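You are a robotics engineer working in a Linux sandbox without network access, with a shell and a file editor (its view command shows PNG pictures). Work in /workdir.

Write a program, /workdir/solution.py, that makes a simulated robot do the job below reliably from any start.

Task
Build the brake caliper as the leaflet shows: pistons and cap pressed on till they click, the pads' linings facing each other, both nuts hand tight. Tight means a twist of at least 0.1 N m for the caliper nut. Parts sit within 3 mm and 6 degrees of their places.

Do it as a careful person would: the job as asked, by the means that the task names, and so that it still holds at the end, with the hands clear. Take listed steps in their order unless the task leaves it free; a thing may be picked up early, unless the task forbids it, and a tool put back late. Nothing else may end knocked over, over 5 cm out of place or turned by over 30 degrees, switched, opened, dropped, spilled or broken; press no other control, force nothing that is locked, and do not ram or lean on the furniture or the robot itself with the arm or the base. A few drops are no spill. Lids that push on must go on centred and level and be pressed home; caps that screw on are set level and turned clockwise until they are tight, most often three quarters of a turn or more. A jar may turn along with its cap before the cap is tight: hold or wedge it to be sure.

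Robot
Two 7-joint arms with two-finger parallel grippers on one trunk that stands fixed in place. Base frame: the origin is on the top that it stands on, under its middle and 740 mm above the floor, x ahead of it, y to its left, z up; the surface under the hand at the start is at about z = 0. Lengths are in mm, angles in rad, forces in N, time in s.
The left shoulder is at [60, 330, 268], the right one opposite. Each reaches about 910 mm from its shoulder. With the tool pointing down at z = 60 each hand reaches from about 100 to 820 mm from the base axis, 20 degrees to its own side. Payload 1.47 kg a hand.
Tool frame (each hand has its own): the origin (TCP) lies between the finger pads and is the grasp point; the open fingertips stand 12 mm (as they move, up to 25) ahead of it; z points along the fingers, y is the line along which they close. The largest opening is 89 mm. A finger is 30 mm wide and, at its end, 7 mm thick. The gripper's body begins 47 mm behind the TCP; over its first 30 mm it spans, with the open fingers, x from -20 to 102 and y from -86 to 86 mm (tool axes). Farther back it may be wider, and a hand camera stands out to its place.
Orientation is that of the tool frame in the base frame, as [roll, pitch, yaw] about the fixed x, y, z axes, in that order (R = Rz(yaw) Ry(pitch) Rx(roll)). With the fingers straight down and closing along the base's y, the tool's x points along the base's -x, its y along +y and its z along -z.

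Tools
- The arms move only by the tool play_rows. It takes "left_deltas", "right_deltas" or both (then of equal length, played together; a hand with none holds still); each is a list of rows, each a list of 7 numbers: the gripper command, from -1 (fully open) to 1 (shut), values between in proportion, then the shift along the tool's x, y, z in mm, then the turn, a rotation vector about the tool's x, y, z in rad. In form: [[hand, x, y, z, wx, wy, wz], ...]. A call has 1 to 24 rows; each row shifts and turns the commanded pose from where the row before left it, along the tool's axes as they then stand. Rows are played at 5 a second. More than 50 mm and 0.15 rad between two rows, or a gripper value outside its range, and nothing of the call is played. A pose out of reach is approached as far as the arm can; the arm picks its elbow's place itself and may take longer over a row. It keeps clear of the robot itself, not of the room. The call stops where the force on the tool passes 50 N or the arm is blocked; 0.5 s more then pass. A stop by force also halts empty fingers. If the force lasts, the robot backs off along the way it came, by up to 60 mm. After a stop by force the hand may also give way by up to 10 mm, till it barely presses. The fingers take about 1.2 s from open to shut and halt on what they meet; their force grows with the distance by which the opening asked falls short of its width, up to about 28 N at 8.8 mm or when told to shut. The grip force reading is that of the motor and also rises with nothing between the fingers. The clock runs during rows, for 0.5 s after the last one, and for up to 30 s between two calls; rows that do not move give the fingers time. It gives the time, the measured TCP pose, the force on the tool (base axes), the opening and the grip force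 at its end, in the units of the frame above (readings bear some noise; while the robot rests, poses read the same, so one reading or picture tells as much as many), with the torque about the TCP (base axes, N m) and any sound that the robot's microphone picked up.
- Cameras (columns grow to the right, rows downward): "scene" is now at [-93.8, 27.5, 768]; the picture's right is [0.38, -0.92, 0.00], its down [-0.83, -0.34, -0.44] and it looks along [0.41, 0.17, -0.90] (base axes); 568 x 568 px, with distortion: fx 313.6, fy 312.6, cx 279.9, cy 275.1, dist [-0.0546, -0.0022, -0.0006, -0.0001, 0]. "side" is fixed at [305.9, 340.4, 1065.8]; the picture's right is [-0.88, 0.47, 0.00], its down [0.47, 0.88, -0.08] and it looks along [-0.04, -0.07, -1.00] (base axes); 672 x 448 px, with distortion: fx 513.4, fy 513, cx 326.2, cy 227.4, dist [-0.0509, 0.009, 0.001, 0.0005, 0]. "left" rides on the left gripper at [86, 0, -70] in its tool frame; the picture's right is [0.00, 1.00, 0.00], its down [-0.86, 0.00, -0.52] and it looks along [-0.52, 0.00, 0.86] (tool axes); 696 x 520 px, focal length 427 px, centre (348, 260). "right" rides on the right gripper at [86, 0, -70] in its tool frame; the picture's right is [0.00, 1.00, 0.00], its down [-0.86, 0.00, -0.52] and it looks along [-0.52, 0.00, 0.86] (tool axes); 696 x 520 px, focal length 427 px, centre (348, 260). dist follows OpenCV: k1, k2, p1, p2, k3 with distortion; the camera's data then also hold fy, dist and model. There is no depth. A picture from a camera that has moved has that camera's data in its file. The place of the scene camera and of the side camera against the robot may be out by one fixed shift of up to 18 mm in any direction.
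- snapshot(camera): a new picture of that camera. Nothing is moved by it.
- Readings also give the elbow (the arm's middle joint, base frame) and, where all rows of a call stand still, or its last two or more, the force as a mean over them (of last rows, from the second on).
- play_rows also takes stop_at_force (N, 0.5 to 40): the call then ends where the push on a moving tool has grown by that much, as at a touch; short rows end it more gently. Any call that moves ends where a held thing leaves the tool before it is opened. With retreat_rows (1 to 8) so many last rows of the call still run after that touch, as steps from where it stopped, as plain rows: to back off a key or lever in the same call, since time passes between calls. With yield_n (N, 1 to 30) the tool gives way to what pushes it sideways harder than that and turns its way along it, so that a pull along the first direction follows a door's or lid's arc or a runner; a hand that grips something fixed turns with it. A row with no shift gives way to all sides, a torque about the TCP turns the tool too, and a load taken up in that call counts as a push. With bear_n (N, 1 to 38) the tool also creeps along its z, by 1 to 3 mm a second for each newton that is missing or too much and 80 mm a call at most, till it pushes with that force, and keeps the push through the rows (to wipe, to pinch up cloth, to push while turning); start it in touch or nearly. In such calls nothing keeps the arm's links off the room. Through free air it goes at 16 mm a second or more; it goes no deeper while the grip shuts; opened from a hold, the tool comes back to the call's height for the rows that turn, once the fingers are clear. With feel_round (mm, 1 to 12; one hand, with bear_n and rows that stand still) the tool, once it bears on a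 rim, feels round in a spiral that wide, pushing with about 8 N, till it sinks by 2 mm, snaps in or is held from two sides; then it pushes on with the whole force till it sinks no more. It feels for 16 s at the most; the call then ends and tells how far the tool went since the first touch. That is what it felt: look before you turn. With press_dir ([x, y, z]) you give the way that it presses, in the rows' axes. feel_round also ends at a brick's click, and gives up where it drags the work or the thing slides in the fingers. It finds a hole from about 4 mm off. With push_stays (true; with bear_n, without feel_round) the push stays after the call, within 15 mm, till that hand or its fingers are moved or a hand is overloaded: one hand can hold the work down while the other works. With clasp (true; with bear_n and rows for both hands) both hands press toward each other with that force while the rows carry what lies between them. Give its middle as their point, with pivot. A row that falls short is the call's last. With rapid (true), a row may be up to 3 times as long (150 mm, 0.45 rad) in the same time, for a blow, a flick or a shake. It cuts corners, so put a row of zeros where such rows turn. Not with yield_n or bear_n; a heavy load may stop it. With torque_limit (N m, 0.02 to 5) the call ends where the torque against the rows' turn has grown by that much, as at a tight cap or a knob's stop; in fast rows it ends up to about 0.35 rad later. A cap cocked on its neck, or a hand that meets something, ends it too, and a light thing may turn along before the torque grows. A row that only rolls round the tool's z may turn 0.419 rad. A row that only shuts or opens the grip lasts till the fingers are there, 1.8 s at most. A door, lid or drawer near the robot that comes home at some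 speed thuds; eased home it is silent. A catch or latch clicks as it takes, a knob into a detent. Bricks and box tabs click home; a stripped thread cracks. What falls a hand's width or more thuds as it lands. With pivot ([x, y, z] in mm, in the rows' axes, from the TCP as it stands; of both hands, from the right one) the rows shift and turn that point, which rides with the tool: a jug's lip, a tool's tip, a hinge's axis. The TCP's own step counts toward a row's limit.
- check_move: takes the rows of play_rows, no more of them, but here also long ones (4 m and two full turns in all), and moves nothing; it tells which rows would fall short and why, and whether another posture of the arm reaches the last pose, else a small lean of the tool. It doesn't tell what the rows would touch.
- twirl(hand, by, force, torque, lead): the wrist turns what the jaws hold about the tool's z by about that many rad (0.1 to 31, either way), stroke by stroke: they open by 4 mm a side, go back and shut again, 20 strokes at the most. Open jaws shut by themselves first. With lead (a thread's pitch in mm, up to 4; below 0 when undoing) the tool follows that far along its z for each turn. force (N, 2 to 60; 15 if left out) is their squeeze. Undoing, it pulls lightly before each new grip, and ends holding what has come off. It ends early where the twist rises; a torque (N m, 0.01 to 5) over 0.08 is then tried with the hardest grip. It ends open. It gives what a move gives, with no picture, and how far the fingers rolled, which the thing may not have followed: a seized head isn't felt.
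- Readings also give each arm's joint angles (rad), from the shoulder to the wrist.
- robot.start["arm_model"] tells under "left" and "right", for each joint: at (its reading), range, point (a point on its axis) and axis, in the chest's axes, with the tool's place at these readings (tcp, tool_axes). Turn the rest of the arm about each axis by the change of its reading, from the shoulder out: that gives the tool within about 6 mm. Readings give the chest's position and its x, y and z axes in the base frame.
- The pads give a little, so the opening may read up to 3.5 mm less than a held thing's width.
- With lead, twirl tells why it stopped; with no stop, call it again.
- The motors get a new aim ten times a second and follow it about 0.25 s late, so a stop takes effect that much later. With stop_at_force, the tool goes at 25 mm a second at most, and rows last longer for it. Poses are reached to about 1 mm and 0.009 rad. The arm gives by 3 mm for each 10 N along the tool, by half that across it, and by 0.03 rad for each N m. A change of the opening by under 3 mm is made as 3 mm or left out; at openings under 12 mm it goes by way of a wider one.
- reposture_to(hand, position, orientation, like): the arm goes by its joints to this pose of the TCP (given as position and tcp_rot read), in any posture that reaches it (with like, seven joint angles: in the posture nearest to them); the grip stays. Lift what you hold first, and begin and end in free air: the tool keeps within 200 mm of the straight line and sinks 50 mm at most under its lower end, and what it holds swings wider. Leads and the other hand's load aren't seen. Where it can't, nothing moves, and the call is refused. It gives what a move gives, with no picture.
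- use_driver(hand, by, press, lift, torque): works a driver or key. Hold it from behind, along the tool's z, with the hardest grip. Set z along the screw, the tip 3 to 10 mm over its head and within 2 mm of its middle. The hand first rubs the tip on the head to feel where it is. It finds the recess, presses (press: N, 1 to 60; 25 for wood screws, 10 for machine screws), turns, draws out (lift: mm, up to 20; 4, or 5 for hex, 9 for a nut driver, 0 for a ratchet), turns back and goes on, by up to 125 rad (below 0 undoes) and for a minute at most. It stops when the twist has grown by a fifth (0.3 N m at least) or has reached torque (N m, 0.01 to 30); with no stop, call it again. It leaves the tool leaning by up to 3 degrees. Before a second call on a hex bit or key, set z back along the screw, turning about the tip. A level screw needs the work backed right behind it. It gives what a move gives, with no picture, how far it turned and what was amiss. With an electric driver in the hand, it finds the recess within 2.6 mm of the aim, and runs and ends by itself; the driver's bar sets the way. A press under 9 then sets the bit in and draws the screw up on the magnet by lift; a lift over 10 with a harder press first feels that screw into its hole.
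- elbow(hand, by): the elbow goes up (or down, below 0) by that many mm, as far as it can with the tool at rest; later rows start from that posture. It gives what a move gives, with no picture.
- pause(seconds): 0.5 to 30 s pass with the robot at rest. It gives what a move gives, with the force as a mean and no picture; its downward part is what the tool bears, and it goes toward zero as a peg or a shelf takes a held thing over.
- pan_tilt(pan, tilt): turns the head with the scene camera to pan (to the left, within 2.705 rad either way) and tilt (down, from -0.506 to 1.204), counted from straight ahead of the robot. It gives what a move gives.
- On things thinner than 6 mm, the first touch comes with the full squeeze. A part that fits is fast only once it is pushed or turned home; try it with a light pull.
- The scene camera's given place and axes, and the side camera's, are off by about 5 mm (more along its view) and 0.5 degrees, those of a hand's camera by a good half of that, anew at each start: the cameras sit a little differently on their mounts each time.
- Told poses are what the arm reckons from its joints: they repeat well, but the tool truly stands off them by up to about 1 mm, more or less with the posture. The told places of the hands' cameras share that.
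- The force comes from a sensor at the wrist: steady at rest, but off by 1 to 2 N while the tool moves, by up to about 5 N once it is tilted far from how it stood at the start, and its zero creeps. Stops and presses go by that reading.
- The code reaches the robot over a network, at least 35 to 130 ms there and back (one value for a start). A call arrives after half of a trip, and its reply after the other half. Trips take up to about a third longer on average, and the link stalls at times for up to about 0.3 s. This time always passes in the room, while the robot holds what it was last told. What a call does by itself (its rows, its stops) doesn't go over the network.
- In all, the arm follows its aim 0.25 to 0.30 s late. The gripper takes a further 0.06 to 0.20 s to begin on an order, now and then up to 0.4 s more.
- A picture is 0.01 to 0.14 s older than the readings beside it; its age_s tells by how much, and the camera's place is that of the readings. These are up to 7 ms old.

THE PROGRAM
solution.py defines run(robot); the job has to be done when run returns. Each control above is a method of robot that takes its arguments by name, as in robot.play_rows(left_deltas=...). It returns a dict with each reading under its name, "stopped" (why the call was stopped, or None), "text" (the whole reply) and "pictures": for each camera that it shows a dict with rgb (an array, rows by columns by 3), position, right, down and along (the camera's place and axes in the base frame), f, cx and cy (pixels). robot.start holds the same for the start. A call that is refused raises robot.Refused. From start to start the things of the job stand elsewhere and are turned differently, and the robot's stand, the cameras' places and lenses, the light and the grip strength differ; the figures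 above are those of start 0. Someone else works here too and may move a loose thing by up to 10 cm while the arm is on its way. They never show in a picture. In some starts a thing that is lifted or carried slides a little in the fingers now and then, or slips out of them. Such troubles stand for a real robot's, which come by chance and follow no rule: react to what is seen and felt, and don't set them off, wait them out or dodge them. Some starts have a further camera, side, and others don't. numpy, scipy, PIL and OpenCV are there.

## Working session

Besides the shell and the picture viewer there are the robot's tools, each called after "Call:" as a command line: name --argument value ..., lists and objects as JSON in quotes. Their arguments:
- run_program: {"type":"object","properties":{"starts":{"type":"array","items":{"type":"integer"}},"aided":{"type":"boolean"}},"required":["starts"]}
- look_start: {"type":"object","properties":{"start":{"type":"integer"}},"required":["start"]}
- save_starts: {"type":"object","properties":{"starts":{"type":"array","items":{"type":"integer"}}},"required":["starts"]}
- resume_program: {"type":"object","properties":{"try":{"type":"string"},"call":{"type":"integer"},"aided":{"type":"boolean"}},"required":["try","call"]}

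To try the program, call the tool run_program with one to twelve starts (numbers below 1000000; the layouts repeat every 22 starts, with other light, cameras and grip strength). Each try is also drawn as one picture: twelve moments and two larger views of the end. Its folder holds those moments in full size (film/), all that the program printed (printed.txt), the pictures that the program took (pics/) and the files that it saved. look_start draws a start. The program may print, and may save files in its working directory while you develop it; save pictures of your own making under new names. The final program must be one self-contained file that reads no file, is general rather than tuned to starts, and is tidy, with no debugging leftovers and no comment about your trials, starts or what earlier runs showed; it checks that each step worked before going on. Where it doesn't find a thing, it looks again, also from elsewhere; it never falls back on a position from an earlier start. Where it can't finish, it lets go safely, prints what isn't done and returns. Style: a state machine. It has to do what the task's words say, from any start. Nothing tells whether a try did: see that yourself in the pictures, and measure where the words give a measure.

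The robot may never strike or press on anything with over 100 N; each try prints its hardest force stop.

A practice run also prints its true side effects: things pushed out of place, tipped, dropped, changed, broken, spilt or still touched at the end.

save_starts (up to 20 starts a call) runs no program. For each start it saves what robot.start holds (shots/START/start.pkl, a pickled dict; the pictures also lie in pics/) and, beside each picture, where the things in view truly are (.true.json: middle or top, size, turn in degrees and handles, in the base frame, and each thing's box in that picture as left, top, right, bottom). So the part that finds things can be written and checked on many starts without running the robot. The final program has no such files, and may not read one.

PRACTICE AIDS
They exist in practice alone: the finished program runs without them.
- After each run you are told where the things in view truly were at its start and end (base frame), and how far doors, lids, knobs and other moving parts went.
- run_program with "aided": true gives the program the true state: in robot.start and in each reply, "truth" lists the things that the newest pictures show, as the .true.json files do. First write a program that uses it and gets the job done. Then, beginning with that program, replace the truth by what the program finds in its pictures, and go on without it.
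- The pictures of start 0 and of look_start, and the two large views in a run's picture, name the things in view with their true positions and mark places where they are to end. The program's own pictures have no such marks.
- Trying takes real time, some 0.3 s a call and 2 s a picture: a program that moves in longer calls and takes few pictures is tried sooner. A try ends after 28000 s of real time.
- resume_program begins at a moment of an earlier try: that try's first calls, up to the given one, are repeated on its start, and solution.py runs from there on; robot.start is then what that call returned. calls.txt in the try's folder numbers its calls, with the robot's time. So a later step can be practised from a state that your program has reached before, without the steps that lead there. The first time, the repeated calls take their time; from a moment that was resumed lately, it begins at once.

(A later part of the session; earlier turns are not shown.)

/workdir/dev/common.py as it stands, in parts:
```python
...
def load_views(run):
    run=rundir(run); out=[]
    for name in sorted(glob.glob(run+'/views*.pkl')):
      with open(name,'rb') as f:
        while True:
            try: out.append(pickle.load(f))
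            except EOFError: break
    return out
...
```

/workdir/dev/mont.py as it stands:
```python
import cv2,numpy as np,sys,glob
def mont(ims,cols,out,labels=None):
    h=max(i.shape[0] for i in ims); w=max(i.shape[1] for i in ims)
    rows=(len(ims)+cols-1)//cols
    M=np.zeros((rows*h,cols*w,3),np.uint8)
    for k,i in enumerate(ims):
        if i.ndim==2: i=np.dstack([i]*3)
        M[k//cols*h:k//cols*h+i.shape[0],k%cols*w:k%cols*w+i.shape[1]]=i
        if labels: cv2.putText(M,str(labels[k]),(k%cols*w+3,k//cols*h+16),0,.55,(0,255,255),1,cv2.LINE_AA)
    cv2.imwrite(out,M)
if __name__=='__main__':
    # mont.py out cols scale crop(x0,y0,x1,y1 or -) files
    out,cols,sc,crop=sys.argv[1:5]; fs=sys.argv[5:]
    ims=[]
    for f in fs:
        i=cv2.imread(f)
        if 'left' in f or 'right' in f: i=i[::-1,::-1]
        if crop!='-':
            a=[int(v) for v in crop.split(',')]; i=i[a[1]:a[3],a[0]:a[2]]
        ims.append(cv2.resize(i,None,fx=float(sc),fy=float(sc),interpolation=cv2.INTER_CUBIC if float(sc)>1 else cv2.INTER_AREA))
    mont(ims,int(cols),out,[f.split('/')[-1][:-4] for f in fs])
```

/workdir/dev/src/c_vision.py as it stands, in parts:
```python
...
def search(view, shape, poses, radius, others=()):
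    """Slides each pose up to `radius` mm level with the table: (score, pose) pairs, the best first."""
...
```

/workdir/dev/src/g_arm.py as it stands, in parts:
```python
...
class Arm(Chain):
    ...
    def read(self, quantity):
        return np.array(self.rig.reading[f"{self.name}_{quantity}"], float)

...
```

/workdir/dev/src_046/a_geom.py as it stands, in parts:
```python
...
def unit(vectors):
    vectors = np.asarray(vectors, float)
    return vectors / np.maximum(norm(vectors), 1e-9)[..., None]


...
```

Call:
run_program --starts '[440,441,442,443,444,445,446,447,448,449,450,451]'

```text
start 440: the program ran to its end; ended at 1518 s after 687 calls; force stops 0; side effects: none; picture: runs/046_start440/film.png
truly, at the start (base frame, mm): caliper body middle [264.0, 190.0, 60.0], turned 180.0 degrees; pad pin middle [172.0, 382.0, 32.0], turned -95.0 degrees; brake pad middle [276.0, 474.0, 23.0], turned -95.0 degrees; pad pin middle [169.0, 342.0, 32.0], turned -95.0 degrees; brake pad middle [267.0, 364.0, 23.0], turned 85.0 degrees; outer caliper half middle [206.0, 65.0, 30.0], turned 12.0 degrees; brake piston middle [182.0, 502.0, 20.0], turned -95.0 degrees; caliper nut middle [168.0, -97.0, 15.0], turned 120.0 degrees; brake piston middle [177.0, 439.0, 20.0], turned -95.0 degrees; caliper nut middle [139.0, -24.0, 8.0], turned 58.0 degrees; bleed nipple cap middle [222.0, -85.0, 16.0], turned 9.0 degrees; orange t-shirt middle [467.0, -48.0, 44.0], its own corners (two of the hem, then the upper outer ends) [[373.0, -56.0, 4.0], [477.0, -29.0, 2.0], [386.0, -177.0, 12.0], [398.0, 12.0, 1.0]], the middle of its top edge [577.0, -80.0, 5.0], 12% lying open; caliper parts board middle [242.0, -28.0, 9.0], turned -107.0 degrees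; brake caliper leaflet middle [503.0, 331.0, 133.0], turned -95.0 degrees
truly, at the end (base frame, mm): caliper body middle [264.0, 190.0, 60.0], turned 180.0 degrees; pad pin middle [238.0, 170.0, 61.0], turned 115.0 degrees; brake pad middle [264.0, 189.0, 65.0], turned -180.0 degrees; pad pin middle [290.0, 170.0, 61.0], turned -172.0 degrees; brake pad middle [264.0, 188.0, 74.0], turned 0.0 degrees; outer caliper half middle [264.0, 190.0, 102.0], turned -1.0 degrees; brake piston middle [283.0, 196.0, 49.0], turned 146.0 degrees; caliper nut middle [207.0, 190.0, 112.0], turned 153.0 degrees; brake piston middle [246.0, 196.0, 49.0], turned 109.0 degrees; caliper nut middle [321.0, 190.0, 112.0], turned -131.0 degrees; bleed nipple cap middle [264.0, 190.0, 119.0], turned 73.0 degrees; orange t-shirt middle [467.0, -48.0, 44.0], its own corners (two of the hem, then the upper outer ends) [[373.0, -56.0, 4.0], [477.0, -29.0, 2.0], [386.0, -177.0, 12.0], [398.0, 12.0, 1.0]], the middle of its top edge [577.0, -80.0, 5.0], 12% lying open
Setback: the outer half slipped out of the fingers
Setback: the nut is not where it was
The caliper is built.

start 441: the program ran to its end; ended at 1305 s after 584 calls; force stops 0; side effects: none; picture: runs/046_start441/film.png
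truly, at the start (base frame, mm): caliper body middle [212.0, 222.0, 60.0], turned -178.0 degrees; pad pin middle [178.0, 402.0, 32.0], turned -91.0 degrees; brake pad middle [276.0, 500.0, 23.0], turned -91.0 degrees; brake pad middle [274.0, 390.0, 23.0], turned 89.0 degrees; outer caliper half middle [323.0, 61.0, 24.0], turned -82.0 degrees; brake piston middle [180.0, 522.0, 20.0], turned -91.0 degrees; caliper nut middle [164.0, 2.0, 15.0], turned 85.0 degrees; brake piston middle [179.0, 459.0, 20.0], turned -91.0 degrees; caliper nut middle [224.0, -62.0, 15.0], turned -141.0 degrees; bleed nipple cap middle [203.0, 11.0, 16.0], turned 91.0 degrees; orange t-shirt middle [467.0, -48.0, 44.0], its own corners (two of the hem, then the upper outer ends) [[373.0, -56.0, 4.0], [477.0, -29.0, 2.0], [386.0, -177.0, 12.0], [398.0, 12.0, 1.0]], the middle of its top edge [577.0, -80.0, 5.0], 12% lying open; caliper parts board middle [222.0, -4.0, 9.0], turned -87.0 degrees; brake caliper leaflet middle [503.0, 342.0, 133.0], turned -91.0 degrees
truly, at the end (base frame, mm): caliper body middle [212.0, 222.0, 60.0], turned -178.0 degrees; brake pad middle [213.0, 221.0, 65.0], turned -178.0 degrees; pad pin middle [239.0, 203.0, 61.0], turned -35.0 degrees; brake pad middle [213.0, 220.0, 74.0], turned 2.0 degrees; outer caliper half middle [212.0, 222.0, 102.0], turned 1.0 degrees; brake piston middle [194.0, 228.0, 49.0], turned 4.0 degrees; caliper nut middle [269.0, 224.0, 112.0], turned 50.0 degrees; brake piston middle [231.0, 229.0, 49.0], turned -131.0 degrees; caliper nut middle [155.0, 221.0, 112.0], turned -114.0 degrees; bleed nipple cap middle [212.0, 222.0, 119.0], turned 106.0 degrees; orange t-shirt middle [467.0, -48.0, 44.0], its own corners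 (two of the hem, then the upper outer ends) [[373.0, -56.0, 4.0], [477.0, -29.0, 2.0], [386.0, -177.0, 12.0], [398.0, 12.0, 1.0]], the middle of its top edge [577.0, -80.0, 5.0], 12% lying open
The caliper is built.

start 442: the program ran to its end; ended at 1403 s after 621 calls; force stops 0; side effects: none; picture: runs/046_start442/film.png
truly, at the start (base frame, mm): caliper body middle [219.0, 175.0, 60.0], turned 3.0 degrees; pad pin middle [175.0, 390.0, 32.0], turned -90.0 degrees; brake pad middle [271.0, 490.0, 23.0], turned -90.0 degrees; pad pin middle [175.0, 350.0, 32.0], turned -90.0 degrees; brake pad middle [271.0, 380.0, 23.0], turned 90.0 degrees; outer caliper half middle [144.0, -98.0, 27.0], turned 138.0 degrees; brake piston middle [215.0, 481.0, 20.0], turned 3.0 degrees; caliper nut middle [325.0, -2.0, 6.0], turned -113.0 degrees; brake piston middle [211.0, 386.0, 20.0], turned -103.0 degrees; caliper nut middle [213.0, 60.0, 15.0], turned -139.0 degrees; bleed nipple cap middle [188.0, -9.0, 16.0], turned 85.0 degrees; orange t-shirt middle [467.0, -47.0, 44.0], its own corners (two of the hem, then the upper outer ends) [[373.0, -56.0, 4.0], [477.0, -28.0, 2.0], [386.0, -176.0, 12.0], [398.0, 12.0, 1.0]], the middle of its top edge [577.0, -80.0, 5.0], 12% lying open; caliper parts board middle [225.0, -15.0, 9.0], turned -90.0 degrees; brake caliper leaflet middle [472.0, 314.0, 133.0], turned -100.0 degrees
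truly, at the end (base frame, mm): caliper body middle [219.0, 176.0, 60.0], turned 2.0 degrees; brake pad middle [219.0, 178.0, 65.0], turned 2.0 degrees; brake pad middle [219.0, 178.0, 74.0], turned -178.0 degrees; outer caliper half middle [219.0, 176.0, 102.0], turned -179.0 degrees; brake piston middle [201.0, 170.0, 49.0], turned -156.0 degrees; caliper nut middle [162.0, 174.0, 112.0], turned -85.0 degrees; brake piston middle [237.0, 171.0, 49.0], turned -77.0 degrees; caliper nut middle [276.0, 178.0, 112.0], turned -145.0 degrees; bleed nipple cap middle [219.0, 176.0, 119.0], turned 97.0 degrees; orange t-shirt middle [467.0, -47.0, 44.0], its own corners (two of the hem, then the upper outer ends) [[373.0, -56.0, 4.0], [477.0, -28.0, 2.0], [386.0, -176.0, 12.0], [398.0, 12.0, 1.0]], the middle of its top edge [577.0, -80.0, 5.0], 12% lying open
Setback: the fingers do not get down to the nut
The caliper is built.

start 443: the program ran to its end; ended at 1135 s after 525 calls; force stops 0; side effects: none; picture: runs/046_start443/film.png
truly, at the start (base frame, mm): caliper body middle [193.0, 3.0, 60.0], turned -110.0 degrees; pad pin middle [175.0, 190.0, 32.0], turned -90.0 degrees; brake pad middle [271.0, 290.0, 23.0], turned -90.0 degrees; pad pin middle [175.0, 150.0, 32.0], turned -90.0 degrees; brake pad middle [271.0, 180.0, 23.0], turned 90.0 degrees; outer caliper half middle [268.0, -350.0, 25.0], turned -49.0 degrees; brake piston middle [175.0, 310.0, 20.0], turned -90.0 degrees; caliper nut middle [275.0, -245.0, 15.0], turned -55.0 degrees; brake piston middle [175.0, 247.0, 20.0], turned -90.0 degrees; caliper nut middle [210.0, -222.0, 15.0], turned 60.0 degrees; bleed nipple cap middle [145.0, -263.0, 16.0], turned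 -13.0 degrees; brake caliper leaflet middle [493.0, 97.0, 133.0], turned -91.0 degrees; brake pad board middle [225.0, 235.0, 12.0], turned -90.0 degrees; orange t-shirt middle [467.0, -247.0, 44.0], its own corners (two of the hem, then the upper outer ends) [[373.0, -256.0, 4.0], [477.0, -228.0, 2.0], [386.0, -376.0, 12.0], [398.0, -188.0, 1.0]], the middle of its top edge [577.0, -280.0, 5.0], 12% lying open
truly, at the end (base frame, mm): caliper body middle [193.0, 3.0, 60.0], turned -110.0 degrees; pad pin middle [204.0, -28.0, 61.0], turned -65.0 degrees; brake pad middle [195.0, 2.0, 65.0], turned -110.0 degrees; pad pin middle [221.0, 21.0, 61.0], turned -122.0 degrees; brake pad middle [195.0, 4.0, 74.0], turned 70.0 degrees; outer caliper half middle [192.0, 3.0, 102.0], turned 70.0 degrees; brake piston middle [181.0, -12.0, 49.0], turned 176.0 degrees; caliper nut middle [212.0, 57.0, 112.0], turned -76.0 degrees; brake piston middle [193.0, 23.0, 49.0], turned -109.0 degrees; caliper nut middle [174.0, -51.0, 112.0], turned 13.0 degrees; bleed nipple cap middle [193.0, 4.0, 119.0], turned -87.0 degrees; orange t-shirt middle [467.0, -247.0, 44.0], its own corners (two of the hem, then the upper outer ends) [[373.0, -256.0, 4.0], [477.0, -228.0, 2.0], [386.0, -376.0, 12.0], [398.0, -188.0, 1.0]], the middle of its top edge [577.0, -280.0, 5.0], 12% lying open; caliper parts board middle [224.0, -235.0, 9.0], turned -94.0 degrees
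The caliper is built.

start 444: the program ran to its end; ended at 1218 s after 569 calls; force stops 0; side effects: none; picture: runs/046_start444/film.png
truly, at the start (base frame, mm): caliper body middle [166.0, -104.0, 60.0], turned 55.0 degrees; brake pad middle [271.0, 190.0, 23.0], turned -90.0 degrees; brake pad middle [271.0, 80.0, 23.0], turned 90.0 degrees; outer caliper half middle [261.0, -404.0, 28.0], turned -90.0 degrees; brake piston middle [175.0, 210.0, 20.0], turned -90.0 degrees; caliper nut middle [309.0, -237.0, 10.0], turned 37.0 degrees; brake piston middle [175.0, 147.0, 20.0], turned -90.0 degrees; caliper nut middle [182.0, -431.0, 8.0], turned 177.0 degrees; bleed nipple cap middle [323.0, -352.0, 7.0], turned -42.0 degrees; brake caliper leaflet middle [497.0, -18.0, 133.0], turned -80.0 degrees; orange t-shirt middle [467.0, -348.0, 44.0], its own corners (two of the hem, then the upper outer ends) [[373.0, -356.0, 4.0], [477.0, -329.0, 2.0], [386.0, -477.0, 12.0], [398.0, -288.0, 1.0]], the middle of its top edge [577.0, -380.0, 5.0], 12% lying open; brake pad board middle [225.0, 135.0, 12.0], turned -90.0 degrees; caliper parts board middle [215.0, -320.0, 9.0], turned -87.0 degrees
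truly, at the end (base frame, mm): caliper body middle [166.0, -104.0, 60.0], turned 55.0 degrees; pad pin middle [164.0, -71.0, 61.0], turned -23.0 degrees; brake pad middle [164.0, -103.0, 65.0], turned 55.0 degrees; pad pin middle [134.0, -114.0, 61.0], turned -31.0 degrees; brake pad middle [163.0, -102.0, 74.0], turned -125.0 degrees; outer caliper half middle [166.0, -104.0, 102.0], turned 55.0 degrees; brake piston middle [160.0, -123.0, 49.0], turned -128.0 degrees; caliper nut middle [199.0, -57.0, 112.0], turned 163.0 degrees; brake piston middle [181.0, -92.0, 49.0], turned 104.0 degrees; caliper nut middle [133.0, -151.0, 112.0], turned -92.0 degrees; bleed nipple cap middle [166.0, -104.0, 119.0], turned -7.0 degrees; orange t-shirt middle [467.0, -348.0, 44.0], its own corners (two of the hem, then the upper outer ends) [[373.0, -356.0, 4.0], [477.0, -329.0, 2.0], [386.0, -477.0, 12.0], [398.0, -288.0, 1.0]], the middle of its top edge [577.0, -380.0, 5.0], 12% lying open; caliper parts board middle [215.0, -320.0, 9.0], turned -87.0 degrees
The caliper is built.

start 445: the program ran to its end; ended at 1371 s after 635 calls; force stops 0; side effects: none; picture: runs/046_start445/film.png
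truly, at the start (base frame, mm): caliper body middle [191.0, 202.0, 60.0], turned -77.0 degrees; pad pin middle [175.0, 390.0, 32.0], turned -90.0 degrees; brake pad middle [271.0, 490.0, 23.0], turned -90.0 degrees; pad pin middle [175.0, 350.0, 32.0], turned -90.0 degrees; brake pad middle [271.0, 380.0, 23.0], turned 90.0 degrees; outer caliper half middle [266.0, 26.0, 35.0], turned -179.0 degrees; brake piston middle [175.0, 510.0, 20.0], turned -90.0 degrees; caliper nut middle [156.0, -16.0, 15.0], turned 63.0 degrees; brake piston middle [208.0, 462.0, 20.0], turned -167.0 degrees; caliper nut middle [126.0, -91.0, 6.0], turned -92.0 degrees; bleed nipple cap middle [217.0, -55.0, 16.0], turned -31.0 degrees; orange t-shirt middle [467.0, -47.0, 44.0], its own corners (two of the hem, then the upper outer ends) [[373.0, -56.0, 4.0], [477.0, -28.0, 2.0], [386.0, -176.0, 12.0], [398.0, 12.0, 1.0]], the middle of its top edge [577.0, -80.0, 5.0], 12% lying open; caliper parts board middle [225.0, -15.0, 9.0], turned -90.0 degrees; brake caliper leaflet middle [464.0, 373.0, 133.0], turned -99.0 degrees
truly, at the end (base frame, mm): caliper body middle [191.0, 202.0, 60.0], turned -77.0 degrees; brake pad middle [194.0, 202.0, 65.0], turned -77.0 degrees; pad pin middle [205.0, 232.0, 61.0], turned -74.0 degrees; brake pad middle [193.0, 202.0, 74.0], turned 103.0 degrees; outer caliper half middle [192.0, 201.0, 102.0], turned 103.0 degrees; brake piston middle [190.0, 183.0, 49.0], turned 105.0 degrees; caliper nut middle [205.0, 146.0, 112.0], turned 19.0 degrees; brake piston middle [181.0, 219.0, 49.0], turned -58.0 degrees; caliper nut middle [178.0, 257.0, 112.0], turned -118.0 degrees; bleed nipple cap middle [192.0, 201.0, 119.0], turned -10.0 degrees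; orange t-shirt middle [467.0, -47.0, 44.0], its own corners (two of the hem, then the upper outer ends) [[373.0, -56.0, 4.0], [477.0, -28.0, 2.0], [386.0, -176.0, 12.0], [398.0, 12.0, 1.0]], the middle of its top edge [577.0, -80.0, 5.0], 12% lying open
The caliper is built.

start 446: the program ran to its end; ended at 1453 s after 668 calls; force stops 0; side effects: none; picture: runs/046_start446/film.png
truly, at the start (base frame, mm): caliper body middle [244.0, 223.0, 60.0], turned -5.0 degrees; pad pin middle [175.0, 390.0, 32.0], turned -90.0 degrees; brake pad middle [271.0, 490.0, 23.0], turned -90.0 degrees; brake pad middle [271.0, 380.0, 23.0], turned 90.0 degrees; outer caliper half middle [187.0, -80.0, 31.0], turned 57.0 degrees; brake piston middle [175.0, 510.0, 20.0], turned -90.0 degrees; caliper nut middle [137.0, 2.0, 15.0], turned -54.0 degrees; brake piston middle [175.0, 447.0, 20.0], turned -90.0 degrees; caliper nut middle [147.0, -42.0, 15.0], turned -117.0 degrees; bleed nipple cap middle [191.0, 27.0, 16.0], turned -150.0 degrees; orange t-shirt middle [467.0, -48.0, 44.0], its own corners (two of the hem, then the upper outer ends) [[373.0, -56.0, 4.0], [477.0, -29.0, 2.0], [386.0, -177.0, 12.0], [398.0, 12.0, 1.0]], the middle of its top edge [577.0, -80.0, 5.0], 12% lying open; caliper parts board middle [224.0, -28.0, 9.0], turned -89.0 degrees; brake caliper leaflet middle [488.0, 348.0, 133.0], turned -91.0 degrees
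truly, at the end (base frame, mm): caliper body middle [243.0, 223.0, 60.0], turned -5.0 degrees; brake pad middle [244.0, 225.0, 65.0], turned -5.0 degrees; brake pad middle [245.0, 225.0, 74.0], turned 175.0 degrees; outer caliper half middle [242.0, 222.0, 102.0], turned -5.0 degrees; brake piston middle [225.0, 218.0, 49.0], turned -168.0 degrees; caliper nut middle [187.0, 228.0, 112.0], turned -106.0 degrees; brake piston middle [261.0, 215.0, 49.0], turned -123.0 degrees; caliper nut middle [300.0, 217.0, 112.0], turned -107.0 degrees; bleed nipple cap middle [243.0, 222.0, 119.0], turned -150.0 degrees; orange t-shirt middle [467.0, -48.0, 44.0], its own corners (two of the hem, then the upper outer ends) [[373.0, -56.0, 4.0], [477.0, -29.0, 2.0], [386.0, -177.0, 12.0], [398.0, 12.0, 1.0]], the middle of its top edge [577.0, -80.0, 5.0], 12% lying open
Setback: the nut is not where it was
The caliper is built.

start 447: the program ran to its end; ended at 1232 s after 548 calls; force stops 0; side effects: none; picture: runs/046_start447/film.png
truly, at the start (base frame, mm): caliper body middle [209.0, 5.0, 60.0], turned -98.0 degrees; pad pin middle [174.0, 192.0, 32.0], turned -94.0 degrees; brake pad middle [276.0, 285.0, 23.0], turned -94.0 degrees; pad pin middle [171.0, 152.0, 32.0], turned -94.0 degrees; brake pad middle [269.0, 175.0, 23.0], turned 86.0 degrees; outer caliper half middle [277.0, -308.0, 27.0], turned -2.0 degrees; brake piston middle [182.0, 311.0, 20.0], turned -94.0 degrees; caliper nut middle [125.0, -156.0, 6.0], turned 110.0 degrees; brake piston middle [178.0, 248.0, 20.0], turned -94.0 degrees; caliper nut middle [153.0, -304.0, 15.0], turned 163.0 degrees; bleed nipple cap middle [212.0, -155.0, 16.0], turned -56.0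 degrees; brake caliper leaflet middle [492.0, 153.0, 133.0], turned -98.0 degrees; brake pad board middle [227.0, 233.0, 12.0], turned -94.0 degrees; orange t-shirt middle [467.0, -248.0, 44.0], its own corners (two of the hem, then the upper outer ends) [[373.0, -256.0, 4.0], [477.0, -229.0, 2.0], [386.0, -377.0, 12.0], [398.0, -188.0, 1.0]], the middle of its top edge [577.0, -280.0, 5.0], 12% lying open; caliper parts board middle [225.0, -215.0, 9.0], turned -90.0 degrees
truly, at the end (base frame, mm): caliper body middle [209.0, 5.0, 60.0], turned -98.0 degrees; pad pin middle [234.0, 28.0, 61.0], turned -118.0 degrees; brake pad middle [211.0, 4.0, 65.0], turned -98.0 degrees; pad pin middle [226.0, -24.0, 61.0], turned -95.0 degrees; brake pad middle [212.0, 4.0, 74.0], turned 82.0 degrees; outer caliper half middle [209.0, 5.0, 102.0], turned 81.0 degrees; brake piston middle [201.0, -13.0, 49.0], turned -179.0 degrees; caliper nut middle [218.0, 61.0, 112.0], turned 32.0 degrees; brake piston middle [206.0, 24.0, 49.0], turned -96.0 degrees; caliper nut middle [201.0, -52.0, 112.0], turned 86.0 degrees; bleed nipple cap middle [209.0, 5.0, 119.0], turned -55.0 degrees; orange t-shirt middle [467.0, -248.0, 44.0], its own corners (two of the hem, then the upper outer ends) [[373.0, -256.0, 4.0], [477.0, -229.0, 2.0], [386.0, -377.0, 12.0], [398.0, -188.0, 1.0]], the middle of its top edge [577.0, -280.0, 5.0], 12% lying open; caliper parts board middle [225.0, -215.0, 9.0], turned -90.0 degrees
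The caliper is built.

start 448: the program ran to its end; ended at 1200 s after 538 calls; force stops 0; side effects: none; picture: runs/046_start448/film.png
truly, at the start (base frame, mm): caliper body middle [260.0, 29.0, 60.0], turned -4.0 degrees; pad pin middle [175.0, 190.0, 32.0], turned -90.0 degrees; brake pad middle [271.0, 290.0, 23.0], turned -90.0 degrees; pad pin middle [175.0, 150.0, 32.0], turned -90.0 degrees; brake pad middle [271.0, 180.0, 23.0], turned 90.0 degrees; outer caliper half middle [215.0, -250.0, 31.0], turned 97.0 degrees; brake piston middle [175.0, 310.0, 20.0], turned -90.0 degrees; caliper nut middle [192.0, -131.0, 15.0], turned -172.0 degrees; brake piston middle [175.0, 247.0, 20.0], turned -90.0 degrees; caliper nut middle [138.0, -220.0, 10.0], turned 178.0 degrees; bleed nipple cap middle [130.0, -185.0, 7.0], turned 177.0 degrees; brake caliper leaflet middle [484.0, 144.0, 133.0], turned -90.0 degrees; brake pad board middle [225.0, 235.0, 12.0], turned -90.0 degrees; orange t-shirt middle [467.0, -248.0, 44.0], its own corners (two of the hem, then the upper outer ends) [[373.0, -256.0, 4.0], [477.0, -229.0, 2.0], [386.0, -377.0, 12.0], [398.0, -188.0, 1.0]], the middle of its top edge [577.0, -280.0, 5.0], 12% lying open
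truly, at the end (base frame, mm): caliper body middle [260.0, 29.0, 60.0], turned -4.0 degrees; pad pin middle [235.0, 51.0, 61.0], turned -91.0 degrees; brake pad middle [260.0, 31.0, 65.0], turned -4.0 degrees; pad pin middle [287.0, 47.0, 61.0], turned -73.0 degrees; brake pad middle [260.0, 31.0, 74.0], turned 176.0 degrees; outer caliper half middle [261.0, 28.0, 102.0], turned 176.0 degrees; brake piston middle [278.0, 21.0, 49.0], turned -76.0 degrees; caliper nut middle [317.0, 25.0, 112.0], turned -179.0 degrees; brake piston middle [241.0, 24.0, 49.0], turned -34.0 degrees; caliper nut middle [203.0, 33.0, 112.0], turned 15.0 degrees; bleed nipple cap middle [261.0, 28.0, 119.0], turned 84.0 degrees; orange t-shirt middle [467.0, -248.0, 44.0], its own corners (two of the hem, then the upper outer ends) [[373.0, -256.0, 4.0], [477.0, -229.0, 2.0], [386.0, -377.0, 12.0], [398.0, -188.0, 1.0]], the middle of its top edge [577.0, -280.0, 5.0], 12% lying open; caliper parts board middle [235.0, -218.0, 9.0], turned -89.0 degrees
The caliper is built.

start 449: the program ran to its end; ended at 1273 s after 596 calls; force stops 0; side effects: none; picture: runs/046_start449/film.png
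truly, at the start (base frame, mm): caliper body middle [212.0, 12.0, 60.0], turned 175.0 degrees; pad pin middle [225.0, 240.0, 32.0], turned -90.0 degrees; brake pad middle [321.0, 340.0, 23.0], turned -90.0 degrees; brake pad middle [321.0, 230.0, 23.0], turned 90.0 degrees; outer caliper half middle [304.0, -275.0, 25.0], turned 145.0 degrees; brake piston middle [225.0, 360.0, 20.0], turned -90.0 degrees; caliper nut middle [243.0, -274.0, 8.0], turned 83.0 degrees; brake piston middle [258.0, 278.0, 20.0], turned 90.0 degrees; caliper nut middle [206.0, -153.0, 15.0], turned 133.0 degrees; bleed nipple cap middle [177.0, -251.0, 7.0], turned 49.0 degrees; brake caliper leaflet middle [535.0, 135.0, 133.0], turned -88.0 degrees; brake pad board middle [275.0, 285.0, 12.0], turned -90.0 degrees; caliper parts board middle [285.0, -165.0, 9.0], turned -89.0 degrees; orange t-shirt middle [517.0, -198.0, 44.0], its own corners (two of the hem, then the upper outer ends) [[423.0, -206.0, 4.0], [527.0, -179.0, 2.0], [436.0, -327.0, 12.0], [448.0, -138.0, 1.0]], the middle of its top edge [627.0, -230.0, 5.0], 12% lying open
truly, at the end (base frame, mm): caliper body middle [212.0, 13.0, 60.0], turned 174.0 degrees; pad pin middle [236.0, -10.0, 61.0], turned -62.0 degrees; brake pad middle [213.0, 11.0, 65.0], turned 175.0 degrees; pad pin middle [185.0, -5.0, 61.0], turned -127.0 degrees; brake pad middle [212.0, 10.0, 74.0], turned -6.0 degrees; outer caliper half middle [213.0, 13.0, 102.0], turned 174.0 degrees; brake piston middle [195.0, 20.0, 49.0], turned 146.0 degrees; caliper nut middle [269.0, 7.0, 112.0], turned -92.0 degrees; brake piston middle [231.0, 17.0, 49.0], turned -115.0 degrees; caliper nut middle [156.0, 18.0, 112.0], turned 88.0 degrees;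 bleed nipple cap middle [213.0, 13.0, 119.0], turned 22.0 degrees; orange t-shirt middle [517.0, -198.0, 44.0], its own corners (two of the hem, then the upper outer ends) [[423.0, -206.0, 4.0], [527.0, -179.0, 2.0], [436.0, -327.0, 12.0], [448.0, -138.0, 1.0]], the middle of its top edge [627.0, -230.0, 5.0], 12% lying open; caliper parts board middle [285.0, -165.0, 9.0], turned -89.0 degrees
The caliper is built.

start 450: the program ran to its end; ended at 1913 s after 804 calls; force stops 0; side effects: none; picture: runs/046_start450/film.png
truly, at the start (base frame, mm): caliper body middle [146.0, 178.0, 60.0], turned 3.0 degrees; pad pin middle [175.0, 390.0, 32.0], turned -90.0 degrees; brake pad middle [271.0, 490.0, 23.0], turned -90.0 degrees; brake pad middle [271.0, 380.0, 23.0], turned 90.0 degrees; outer caliper half middle [284.0, 27.0, 36.0], turned 55.0 degrees; brake piston middle [175.0, 510.0, 20.0], turned -90.0 degrees; caliper nut middle [194.0, -105.0, 15.0], turned -40.0 degrees; brake piston middle [175.0, 447.0, 20.0], turned -90.0 degrees; caliper nut middle [136.0, -102.0, 8.0], turned -85.0 degrees; bleed nipple cap middle [150.0, -12.0, 16.0], turned -142.0 degrees; orange t-shirt middle [467.0, -48.0, 44.0], its own corners (two of the hem, then the upper outer ends) [[373.0, -56.0, 4.0], [477.0, -29.0, 2.0], [386.0, -177.0, 12.0], [398.0, 12.0, 1.0]], the middle of its top edge [577.0, -80.0, 5.0], 12% lying open; caliper parts board middle [229.0, -6.0, 9.0], turned -82.0 degrees; brake caliper leaflet middle [468.0, 316.0, 133.0], turned -90.0 degrees
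truly, at the end (base frame, mm): caliper body middle [146.0, 178.0, 60.0], turned 3.0 degrees; brake pad middle [271.0, 490.0, 23.0], turned -90.0 degrees; pad pin middle [99.0, 210.0, 18.0], turned -79.0 degrees; brake pad middle [271.0, 380.0, 23.0], turned 90.0 degrees; outer caliper half middle [284.0, 27.0, 36.0], turned 55.0 degrees; brake piston middle [165.0, 173.0, 49.0], turned 169.0 degrees; caliper nut middle [194.0, -105.0, 15.0], turned -40.0 degrees; brake piston middle [128.0, 171.0, 49.0], turned -146.0 degrees; caliper nut middle [136.0, -102.0, 8.0], turned -85.0 degrees; bleed nipple cap middle [150.0, -12.0, 16.0], turned -142.0 degrees; orange t-shirt middle [467.0, -48.0, 44.0], its own corners (two of the hem, then the upper outer ends) [[373.0, -56.0, 4.0], [477.0, -29.0, 2.0], [386.0, -177.0, 12.0], [398.0, 12.0, 1.0]], the middle of its top edge [577.0, -80.0, 5.0], 12% lying open
Setback: the pin is not in its seat
Setback: the pin is not where it was
Setback: the pin is not where it was
Setback: the pin is not where it was
Setback: no way to take the pin
Setback: the pin is not where it was
Setback: the pin is not where it was
Setback: the pin is not where it was
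Setback: the pin is not where it was
Setback: no way to take the pin
Not done: pin, pad with its lining up, pad with its lining down, outer half, nut, nut, cap

start 451: the program ran to its end; ended at 1360 s after 655 calls; force stops 0; side effects: none; picture: runs/046_start451/film.png
truly, at the start (base frame, mm): caliper body middle [240.0, 203.0, 60.0], turned -73.0 degrees; pad pin middle [175.0, 390.0, 32.0], turned -90.0 degrees; brake pad middle [271.0, 490.0, 23.0], turned -90.0 degrees; pad pin middle [175.0, 350.0, 32.0], turned -90.0 degrees; brake pad middle [271.0, 380.0, 23.0], turned 90.0 degrees; outer caliper half middle [227.0, 39.0, 34.0], turned -16.0 degrees; brake piston middle [175.0, 510.0, 20.0], turned -90.0 degrees; caliper nut middle [144.0, -119.0, 10.0], turned 141.0 degrees; brake piston middle [175.0, 447.0, 20.0], turned -90.0 degrees; caliper nut middle [125.0, -61.0, 6.0], turned -99.0 degrees; bleed nipple cap middle [235.0, -58.0, 16.0], turned -135.0 degrees; orange t-shirt middle [467.0, -48.0, 44.0], its own corners (two of the hem, then the upper outer ends) [[373.0, -56.0, 4.0], [477.0, -29.0, 2.0], [386.0, -177.0, 12.0], [398.0, 12.0, 1.0]], the middle of its top edge [577.0, -80.0, 5.0], 12% lying open; brake caliper leaflet middle [460.0, 278.0, 133.0], turned -84.0 degrees; caliper parts board middle [225.0, -15.0, 9.0], turned -90.0 degrees
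truly, at the end (base frame, mm): caliper body middle [240.0, 203.0, 60.0], turned -73.0 degrees; pad pin middle [267.0, 184.0, 61.0], turned 132.0 degrees; brake pad middle [242.0, 203.0, 65.0], turned -73.0 degrees; pad pin middle [251.0, 234.0, 61.0], turned -71.0 degrees; brake pad middle [242.0, 204.0, 74.0], turned 107.0 degrees; outer caliper half middle [240.0, 203.0, 102.0], turned -73.0 degrees; brake piston middle [229.0, 219.0, 49.0], turned 154.0 degrees; caliper nut middle [223.0, 257.0, 112.0], turned 21.0 degrees; brake piston middle [239.0, 183.0, 49.0], turned -144.0 degrees; caliper nut middle [256.0, 148.0, 112.0], turned -176.0 degrees; bleed nipple cap middle [240.0, 203.0, 119.0], turned 152.0 degrees; orange t-shirt middle [467.0, -48.0, 44.0], its own corners (two of the hem, then the upper outer ends) [[373.0, -56.0, 4.0], [477.0, -29.0, 2.0], [386.0, -177.0, 12.0], [398.0, 12.0, 1.0]], the middle of its top edge [577.0, -80.0, 5.0], 12% lying open
The caliper is built.
```

```bash
cd /workdir/runs/046_start450; ls; ls pics | grep png | wc -l; head -n 3 calls.txt | cut -c1-200; grep -n "pan_tilt" calls.txt | head -n 3 | cut -c1-100; n=$(grep -n "pan_tilt" calls.txt | sed -n 2p | cut -d: -f1); sed -n "$((n-75)),$((n-20))p" calls.txt | grep -v "pause" | cut -c1-130; ls pics | grep png | tr '\n' ' ' | cut -c1-900
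```

```text
calls.txt
film
film.png
pics
printed.txt
solution.py
144
1 2.4 s reposture_to
2 4.1 s reposture_to
3 6.5 s reposture_to
6:6 10.8 s pan_tilt
288:288 542.1 s pan_tilt
346:346 699.2 s pan_tilt
213 402.8 s play_rows
214 410.6 s play_rows
215 411.6 s play_rows
216 413.2 s play_rows
217 414.9 s reposture_to
218 416.0 s reposture_to
219 417.8 s play_rows
221 418.9 s snapshot
222 420.9 s reposture_to
224 422.1 s snapshot
225 424.9 s reposture_to
226 426.2 s reposture_to
227 427.6 s reposture_to
229 428.8 s snapshot
230 430.1 s reposture_to
231 431.3 s reposture_to
233 432.4 s snapshot
234 444.3 s play_rows
235 447.4 s reposture_to
236 449.9 s reposture_to
238 451.0 s snapshot
239 452.2 s play_rows
240 454.6 s play_rows
241 456.2 s play_rows
242 457.4 s play_rows
243 459.2 s play_rows
244 460.9 s reposture_to
245 462.1 s reposture_to
247 463.2 s snapshot
248 465.0 s play_rows
250 466.1 s snapshot
251 467.5 s play_rows
252 468.9 s play_rows
253 486.1 s play_rows
254 487.1 s play_rows
255 495.9 s play_rows
256 496.9 s play_rows
257 498.4 s play_rows
258 501.0 s reposture_to
259 502.4 s reposture_to
260 504.4 s play_rows
262 505.5 s snapshot
263 507.3 s reposture_to
265 508.4 s snapshot
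266 512.3 s reposture_to
267 513.6 s reposture_to
000_left.png 000_right.png 000_scene.png 000_side.png 008_scene.png 013_right.png 019_right.png 029_left.png 036_left.png 041_left.png 045_left.png 051_left.png 054_left.png 059_left.png 074_left.png 078_left.png 102_right.png 115_right.png 119_right.png 133_left.png 139_left.png 146_left.png 160_left.png 164_left.png 186_right.png 200_right.png 205_right.png 219_left.png 223_left.png 231_left.png 240_left.png 244_left.png 254_left.png 258_left.png 263_left.png 267_left.png 273_left.png 282_left.png 285_left.png 299_left.png 302_left.png 306_left.png 309_left.png 314_left.png 317_left.png 327_scene.png 331_right.png 335_right.png 343_left.png 348_left.png 361_right.png 365_right.png 371_right.png 374_right.png 378_right.png 383_right.png 389_scene.png 393_right.png 397_right.png 405_left.png 411_left.png 420_left.png 424_left.png 427_left.png 430_left.png 436_left.png 439_left.png 447_sc
```

```bash
cd /workdir/dev; cat > t.py <<'E'
from common import *
R='/workdir/runs/046_start450/'
snaps=[int(l.split()[0]) for l in open(R+'calls.txt') if 'snapshot' in l]
pics=sorted([f for f in glob.glob(R+'pics/*.png') if '/000_' not in f],key=lambda s:int(os.path.basename(s).split('_')[0]))
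m=dict(zip(snaps,pics)); ims=[];lab=[]
for c in (238,247,250,262):
    j=json.load(open(m[c][:-3]+'json')); print(c,os.path.basename(m[c]),np.round(j['position']),np.round(j['along'],2))
    ims.append(np.ascontiguousarray(cv2.imread(m[c])[::-1,::-1][20:380,150:550])); lab.append(c)
mont(ims,4,'/workdir/v/a.png',lab)
E
python3 t.py
```

```text
238 273_left.png [249. 274. 136.] [-0.6   0.64 -0.48]
247 282_left.png [ 49. 118. 182.] [ 0.58  0.65 -0.48]
250 285_left.png [ 49. 117. 147.] [ 0.58  0.65 -0.49]
262 299_left.png [185. 105. 248.] [-0.3   0.43 -0.85]
```

View /workdir/v/a.png

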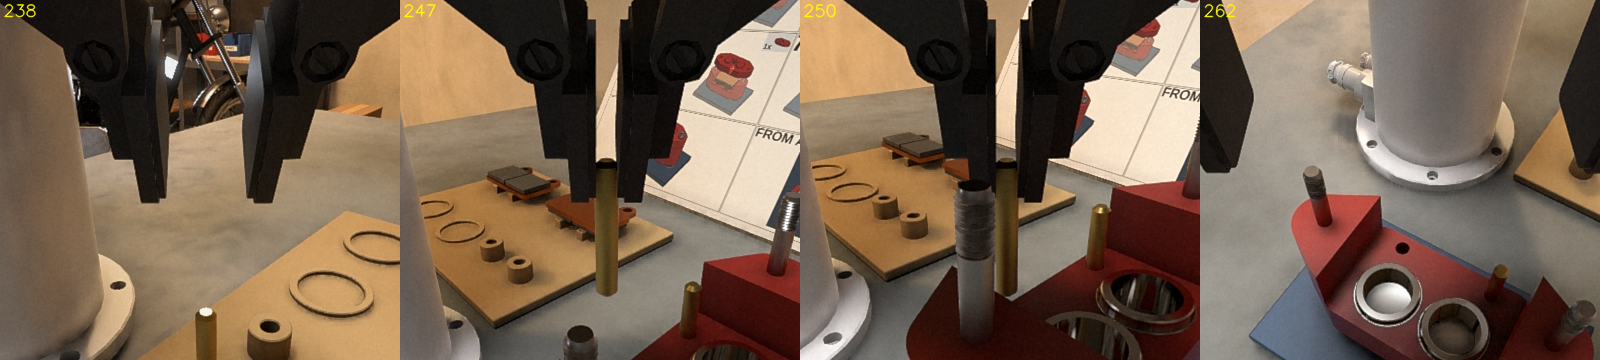

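```bash
cd /workdir/runs; python3 - <<'E'
import glob,re
import numpy as np
for f in sorted(glob.glob('0[34]*/trace.txt')):
    if int(f[:3])<37: continue
    L=open(f).read().split('\n')
    def P(l): return np.array(eval(re.search(r'\} (\[.*?\])',l)[1]))
    for i,l in enumerate(L):
        if 'feel_round' in l:
            print(f[:3],f[9:12],l.split()[0],'gap',re.search(r'gap (\S+)',l)[1],'dt',round(float(l.split()[0])-float(L[i-1].split()[0])),(P(l)-P(L[i-1])).round(1),re.search(r'gap \S+ \S+ (.*)',l)[1][:60])
E
python3 - <<'E'
import glob,re
import numpy as np
out=[]
for f in sorted(glob.glob('/workdir/runs/0[34]*/log.txt')):
    if int(f[14:17]) not in (37,41): continue
    L=open(f).read().split('\n')
    for i,l in enumerate(L):
        if '== insert pin' in l:
            r=[x for x in L[i-3:i] if 'release' in x][-1]; pk=[x for x in L[:i] if '== pick pin' in x][-1]
            out.append((round(float(re.search(r'lean (\S+)',pk)[1])),round(np.hypot(*map(float,re.search(r'\[(.*?)\]',r)[1].split()[:2])),1)))
import collections
d=collections.defaultdict(list)
for a,b in out: d[10*round(a/10)].append(float(b))
for k in sorted(d): print(k,sorted(d[k]))
E
```

```text
037 400 645.5 gap 12.8 dt 6 [-0.1 -0.4 -5.6] stopped in row 10 (right hand): it sank and bears again, or 
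037 400 949.3 gap 12.8 dt 3 [ 0.4 -1.6 -6.5] stopped in row 10 (right hand): it sank and bears again, or 
037 400 1184.0 gap 12.1 dt 5 [ 1.5  0.3 -6.9] stopped in row 10 (right hand): it sank and bears again, or 
037 401 465.8 gap 6.8 dt 4 [  0.6   1.4 -17.5] stopped in row 10 (left hand): it sank and bears again, or i
037 401 568.3 gap 6.8 dt 7 [-3.2  1.7 -8. ] stopped in row 10 (left hand): it sank and bears again, or i
037 401 581.3 gap 6.8 dt 12 [-1.4  0.7 -6.7] stopped in row 10 (left hand): it sank and bears again, or i
037 401 589.1 gap 6.8 dt 7 [-0.9  1.4 -0.9] stopped in row 10 (left hand): it sank and bears again, or i
037 401 913.5 gap 12.7 dt 3 [ 0.  -1.2 -6. ] stopped in row 10 (right hand): it sank and bears again, or 
037 403 546.5 gap 6.8 dt 3 [  0.1   0.1 -16.7] stopped in row 10 (right hand): it sank and bears again, or 
037 404 350.6 gap 6.8 dt 8 [  0.4  -1.9 -16.7] stopped in row 10 (right hand): it sank and bears again, or 
037 404 1299.1 gap 12.8 dt 5 [-0.8 -1.  -5.8] stopped in row 10 (right hand): it sank and bears again, or 
037 405 892.2 gap 12.9 dt 2 [-0.6  0.5 -5.8] stopped in row 10 (left hand): it sank and bears again, or i
037 405 1123.0 gap 11.8 dt 7 [ 0.3 -1.4 -6.7] stopped in row 10 (left hand): it sank and bears again, or i
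037 406 1480.7 gap 12.0 dt 3 [ 0.  -0.8 -6.7] stopped in row 10 (right hand): it sank and bears again, or 
037 407 612.2 gap 12.8 dt 3 [ 0.2 -1.2 -6. ] stopped in row 10 (right hand): it sank and bears again, or 
037 407 1213.1 gap 11.9 dt 2 [ 0.4  0.3 -7.5] stopped in row 9 (left hand): it sank and bears again, or is
037 408 630.6 gap 13.2 dt 2 [-0.3 -1.3 -5.6] stopped in row 10 (right hand): it sank and bears again, or 
037 408 992.4 gap 12.7 dt 10 [-3.9  0.  -5.6] stopped in row 10 (right hand): it sank and bears again, or 
037 408 1357.2 gap 12.5 dt 3 [-0.2  0.5 -6.9] stopped in row 10 (left hand): it sank and bears again, or i
037 409 759.4 gap 36.9 dt 17 [-2.8 -2.4 -2.3]   {'the left tool went since the first touch': [-3.3, -1.5, 
037 409 883.8 gap 12.9 dt 6 [ 0.  -0.6 -5.7] stopped in row 10 (right hand): it sank and bears again, or 
037 409 1416.4 gap 12.2 dt 2 [-0.4 -0.1 -6.1] stopped in row 9 (left hand): it sank and bears again, or is
037 410 425.2 gap 6.8 dt 9 [ -0.1  -1.6 -17.1] stopped in row 10 (left hand): it sank and bears again, or i
037 410 559.9 gap 32.8 dt 17 [ 0.1 -1.6 -1. ]   {'the left tool went since the first touch': [0.0, -1.4, -
037 410 578.3 gap 32.8 dt 17 [-0.3  0.9 -0.3]   {'the left tool went since the first touch': [-0.4, 1.1, -
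037 410 1255.0 gap 12.0 dt 4 [-0.3 -0.5 -7.8] stopped in row 10 (right hand): it sank and bears again, or 
037 411 400.7 gap 6.8 dt 10 [-2.4  1.9 -8.1] stopped in row 10 (left hand): it sank and bears again, or i
037 411 414.7 gap 6.8 dt 13 [ 2.8 -6.1 -8.1] stopped in row 10 (left hand): it sank and bears again, or i
037 411 422.1 gap 6.8 dt 6 [ 0.4 -2.2 -5.8] stopped in row 10 (left hand): it sank and bears again, or i
037 411 495.3 gap 6.8 dt 6 [ -1.3  -3.4 -18.2] stopped in row 10 (left hand): it sank and bears again, or i
037 411 503.5 gap 6.8 dt 7 [ 0.1 -1.9 -0.5] stopped in row 10 (left hand): it sank and bears again, or i
037 411 1165.6 gap 12.8 dt 6 [-0.9 -0.9 -6.1] stopped in row 10 (left hand): it sank and bears again, or i
037 411 1385.3 gap 12.1 dt 2 [ 0.1 -0.7 -5.8] stopped in row 9 (left hand): it sank and bears again, or is
041 413 377.1 gap 6.8 dt 8 [  1.5  -0.9 -17.2] stopped in row 10 (right hand): it sank and bears again, or 
041 413 858.6 gap 12.7 dt 7 [ 0.   0.7 -6.1] stopped in row 10 (left hand): it sank and bears again, or i
041 414 1526.3 gap 12.9 dt 2 [-0.4  0.6 -5.9] stopped in row 9 (left hand): it sank and bears again, or is
041 414 1791.3 gap 11.9 dt 4 [-0.3 -0.9 -7.2] stopped in row 10 (right hand): it sank and bears again, or 
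041 415 300.9 gap 6.9 dt 7 [  0.    0.8 -16.9] stopped in row 10 (left hand): it sank and bears again, or i
041 416 1162.0 gap 12.1 dt 2 [-0.5 -1.7 -8.7] stopped in row 9 (left hand): it sank and bears again, or is
041 417 386.7 gap 6.7 dt 18 [  0.5  -0.7 -17.9]   {'the left tool went since the first touch': [0.4, -0.8, -
041 417 1373.4 gap 12.0 dt 2 [ 0.2  0.4 -6.6] stopped in row 10 (left hand): it sank and bears again, or i
041 418 301.9 gap 6.8 dt 4 [ -1.2  -0.2 -17.9] stopped in row 10 (left hand): it sank and bears again, or i
041 418 1128.7 gap 12.7 dt 3 [-0.5  0.3 -6.4] stopped in row 10 (left hand): it sank and bears again, or i
041 419 363.4 gap 6.6 dt 7 [  0.8   1.2 -16.3] stopped in row 10 (left hand): it sank and bears again, or i
041 419 431.8 gap 6.6 dt 8 [  0.2   3.2 -17.5] stopped in row 10 (left hand): it sank and bears again, or i
041 419 1185.3 gap 12.9 dt 3 [-0.4 -1.2 -6.1] stopped in row 10 (right hand): it sank and bears again, or 
041 419 1536.4 gap 11.9 dt 4 [-0.4 -0.2 -7.1] stopped in row 10 (left hand): it sank and bears again, or i
041 420 413.4 gap 6.8 dt 10 [ -3.3  -2.4 -19. ] stopped in row 10 (left hand): it sank and bears again, or i
041 421 680.7 gap 6.8 dt 8 [  1.3  -0.1 -16.6] stopped in row 10 (right hand): it sank and bears again, or 
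041 421 964.6 gap 12.8 dt 3 [-0.4 -1.1 -5.9] stopped in row 10 (right hand): it sank and bears again, or 
041 422 611.9 gap 12.9 dt 3 [ 0.6 -0.9 -6. ] stopped in row 10 (right hand): it sank and bears again, or 
041 422 1149.2 gap 12.5 dt 6 [-0.6  0.1 -7.4] stopped in row 10 (right hand): it sank and bears again, or 
041 426 381.7 gap 6.8 dt 9 [  1.   -2.  -16.6] stopped in row 10 (right hand): it sank and bears again, or 
041 426 1304.8 gap 11.7 dt 12 [ -1.5   1.3 -14.3] stopped in row 10 (left hand): it sank and bears again, or i
042 430 1084.9 gap 6.9 dt 19 [  0.7  -1.7 -19.3]   {'the right tool went since the first touch': [0.6, -2.1, 
042 430 3276.4 gap 11.9 dt 17 [ 2.   0.  -5.3]   {'the left tool went since the first touch': [2.2, 0.0, -5
042 432 2360.5 gap 12.8 dt 9 [-0.7  0.  -5.7] stopped in row 10 (right hand): it sank and bears again, or 
042 434 852.0 gap 6.7 dt 7 [ -0.7  -3.6 -19. ] stopped in row 10 (left hand): it sank and bears again, or i
043 412 1035.4 gap 6.7 dt 6 [ -1.6  -2.1 -16.9] stopped in row 10 (left hand): it sank and bears again, or i
043 412 4583.4 gap 14.4 dt 4 [-0.8  1.  -6.4] stopped in row 10 (left hand): it sank and bears again, or i
043 433 1438.8 gap 6.7 dt 18 [  0.    0.5 -18. ]   {'the left tool went since the first touch': [0.0, 0.4, -0
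043 434 877.5 gap 6.7 dt 6 [ -0.9  -2.2 -17.4] stopped in row 10 (left hand): it sank and bears again, or i
043 436 1577.9 gap 6.7 dt 15 [  1.7  -0.7 -21.6] stopped in row 10 (right hand): it sank and bears again, or 
043 436 4549.0 gap 11.9 dt 6 [ 0.8 -3.  -5.8] stopped in row 10 (right hand): it sank and bears again, or 
044 434 298.0 gap 6.7 dt 9 [ -0.2  -3.3 -17.2] stopped in row 10 (left hand): it sank and bears again, or i
045 405 265.8 gap 55.1 dt 19 [  0.7  -1.  -38.5]   {'the right tool went since the first touch': [0.7, -1.5, 
10 [0.2, 0.2, 0.2, 0.2, 0.2, 0.2, 0.3, 0.3, 0.3, 0.3, 0.4, 0.4, 0.4, 0.4, 0.4, 0.4, 0.5, 0.5, 0.6, 0.6, 0.6, 0.6, 0.7, 0.8, 0.8, 1.4, 1.4, 1.6]
20 [0.2, 0.5, 0.5, 0.6, 0.8, 0.9, 1.0, 1.1, 1.2, 1.2, 1.3, 2.8, 4.5, 4.6]
30 [0.7, 1.6, 2.9, 6.2]
```

```bash
cd /workdir/dev; cat > t.py <<'E'
from common import *
import re
def vec(l): return np.array(list(map(float,re.search(r'\[(.*?)\]',l)[1].split())))
rows=[]
for f in sorted(glob.glob('/workdir/runs/0[34]*/log.txt')):
    if int(f[14:17]) not in (37,41,42,43): continue
    L=open(f).read().split('\n'); V=None
    for i,l in enumerate(L):
        if '== insert pin' in l:
            j=max(k for k in range(i) if '== pick pin' in L[k]); seg=L[j+1:i]; lean=float(re.search(r'lean (\S+)',L[j])[1])
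            if not 15<lean<40: continue
            V=V or load_views(os.path.dirname(f))
            gs=[x for x in seg if ' grasp [' in x]; bs=[x for x in seg if ' body [' in x]
            if len(gs)>2: continue
            n=int(re.findall(r'v(\d+) ',' '.join(seg))[-1]); T=V[n]['tool']
            hx=unit(T[:3,0]*[1,1,0]); hy=np.cross(Z,hx); A=np.array([hx,hy])
            g=sum(vec(x) for x in gs); b=sum(vec(x) for x in bs); r=vec([x for x in seg if 'release' in x][-1])
            rows.append([lean*np.sign(-T[2,0]),*A@r[:3],*A@T[:3,:3]@g[:3],g[2],g[4],*A@b[:3]])
rows=np.array(sorted(rows)); print('lean | miss x y | grasp-corr x y, z, pitch | body-corr x y')
with np.printoptions(precision=1): print(rows)
E
python3 t.py
```

```text
lean | miss x y | grasp-corr x y, z, pitch | body-corr x y
[[-20.    0.7  -0.6   0.   -0.1   0.1  -0.2   0.3   0.1]
 [ 17.6   4.6   0.1   0.6  -0.1  -2.7  -5.8   0.    0.2]
 [ 19.4   4.5  -0.2   0.4  -0.1  -1.2  -5.4  -0.3   0.2]
 [ 19.7  -0.9  -0.3   0.    0.2  -0.1   0.8  -0.6   0. ]
 [ 20.    0.4  -0.3   0.2   0.1  -0.5  -0.2   0.   -0.3]
 [ 20.    0.5   0.2  -0.1  -0.    0.4  -0.4  -0.8   0.4]
 [ 20.    0.8  -0.1  -0.3  -0.    0.8  -1.1   0.6  -0.5]
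 [ 20.    0.9   1.   -0.1  -0.1   0.3  -0.3  -0.5   0.3]
 [ 20.    1.2   0.3   0.2  -0.   -0.7  -1.1  -0.8   0.1]
 [ 20.    2.8   0.2  -0.2  -0.    0.2  -1.9  -0.1   0.1]
 [ 20.    1.    0.1  -0.1  -0.1   0.2  -1.1  -0.9  -0.1]
 [ 20.1  -0.2  -0.1   0.1   0.1  -0.4  -0.6   0.2   0.1]
 [ 20.1   0.6  -0.    0.    0.   -0.   -0.4  -1.   -0.2]
 [ 20.2   1.   -0.4  -0.1  -0.    0.3  -0.9  -1.3  -0.1]
 [ 20.2  -1.2  -0.1  -0.    0.1   0.3   1.6  -0.7  -0.3]
 [ 20.4  -0.1   0.   -0.    0.    0.1   1.2  -0.5   0.2]
 [ 29.8   0.4   0.1  -0.4   0.1   0.8  -2.6  -1.3  -0. ]
 [ 29.9   3.4   0.   -0.4   0.1   0.8  -2.4  -1.    0.1]
 [ 30.   -6.2   0.1   0.1  -0.   -0.1   7.8  -0.5   0.1]
 [ 30.    0.7   0.1  -0.   -0.2   0.   -0.5  -0.5   0.3]
 [ 30.    2.9  -0.   -0.5  -0.2   0.9  -0.7  -0.9  -0.7]
 [ 30.3   1.5   0.4  -0.2  -0.2   0.3  -1.6  -0.6   0.4]
 [ 30.8   2.6  -0.3  -0.7   0.1   1.3  -0.9   0.1  -0. ]]
```

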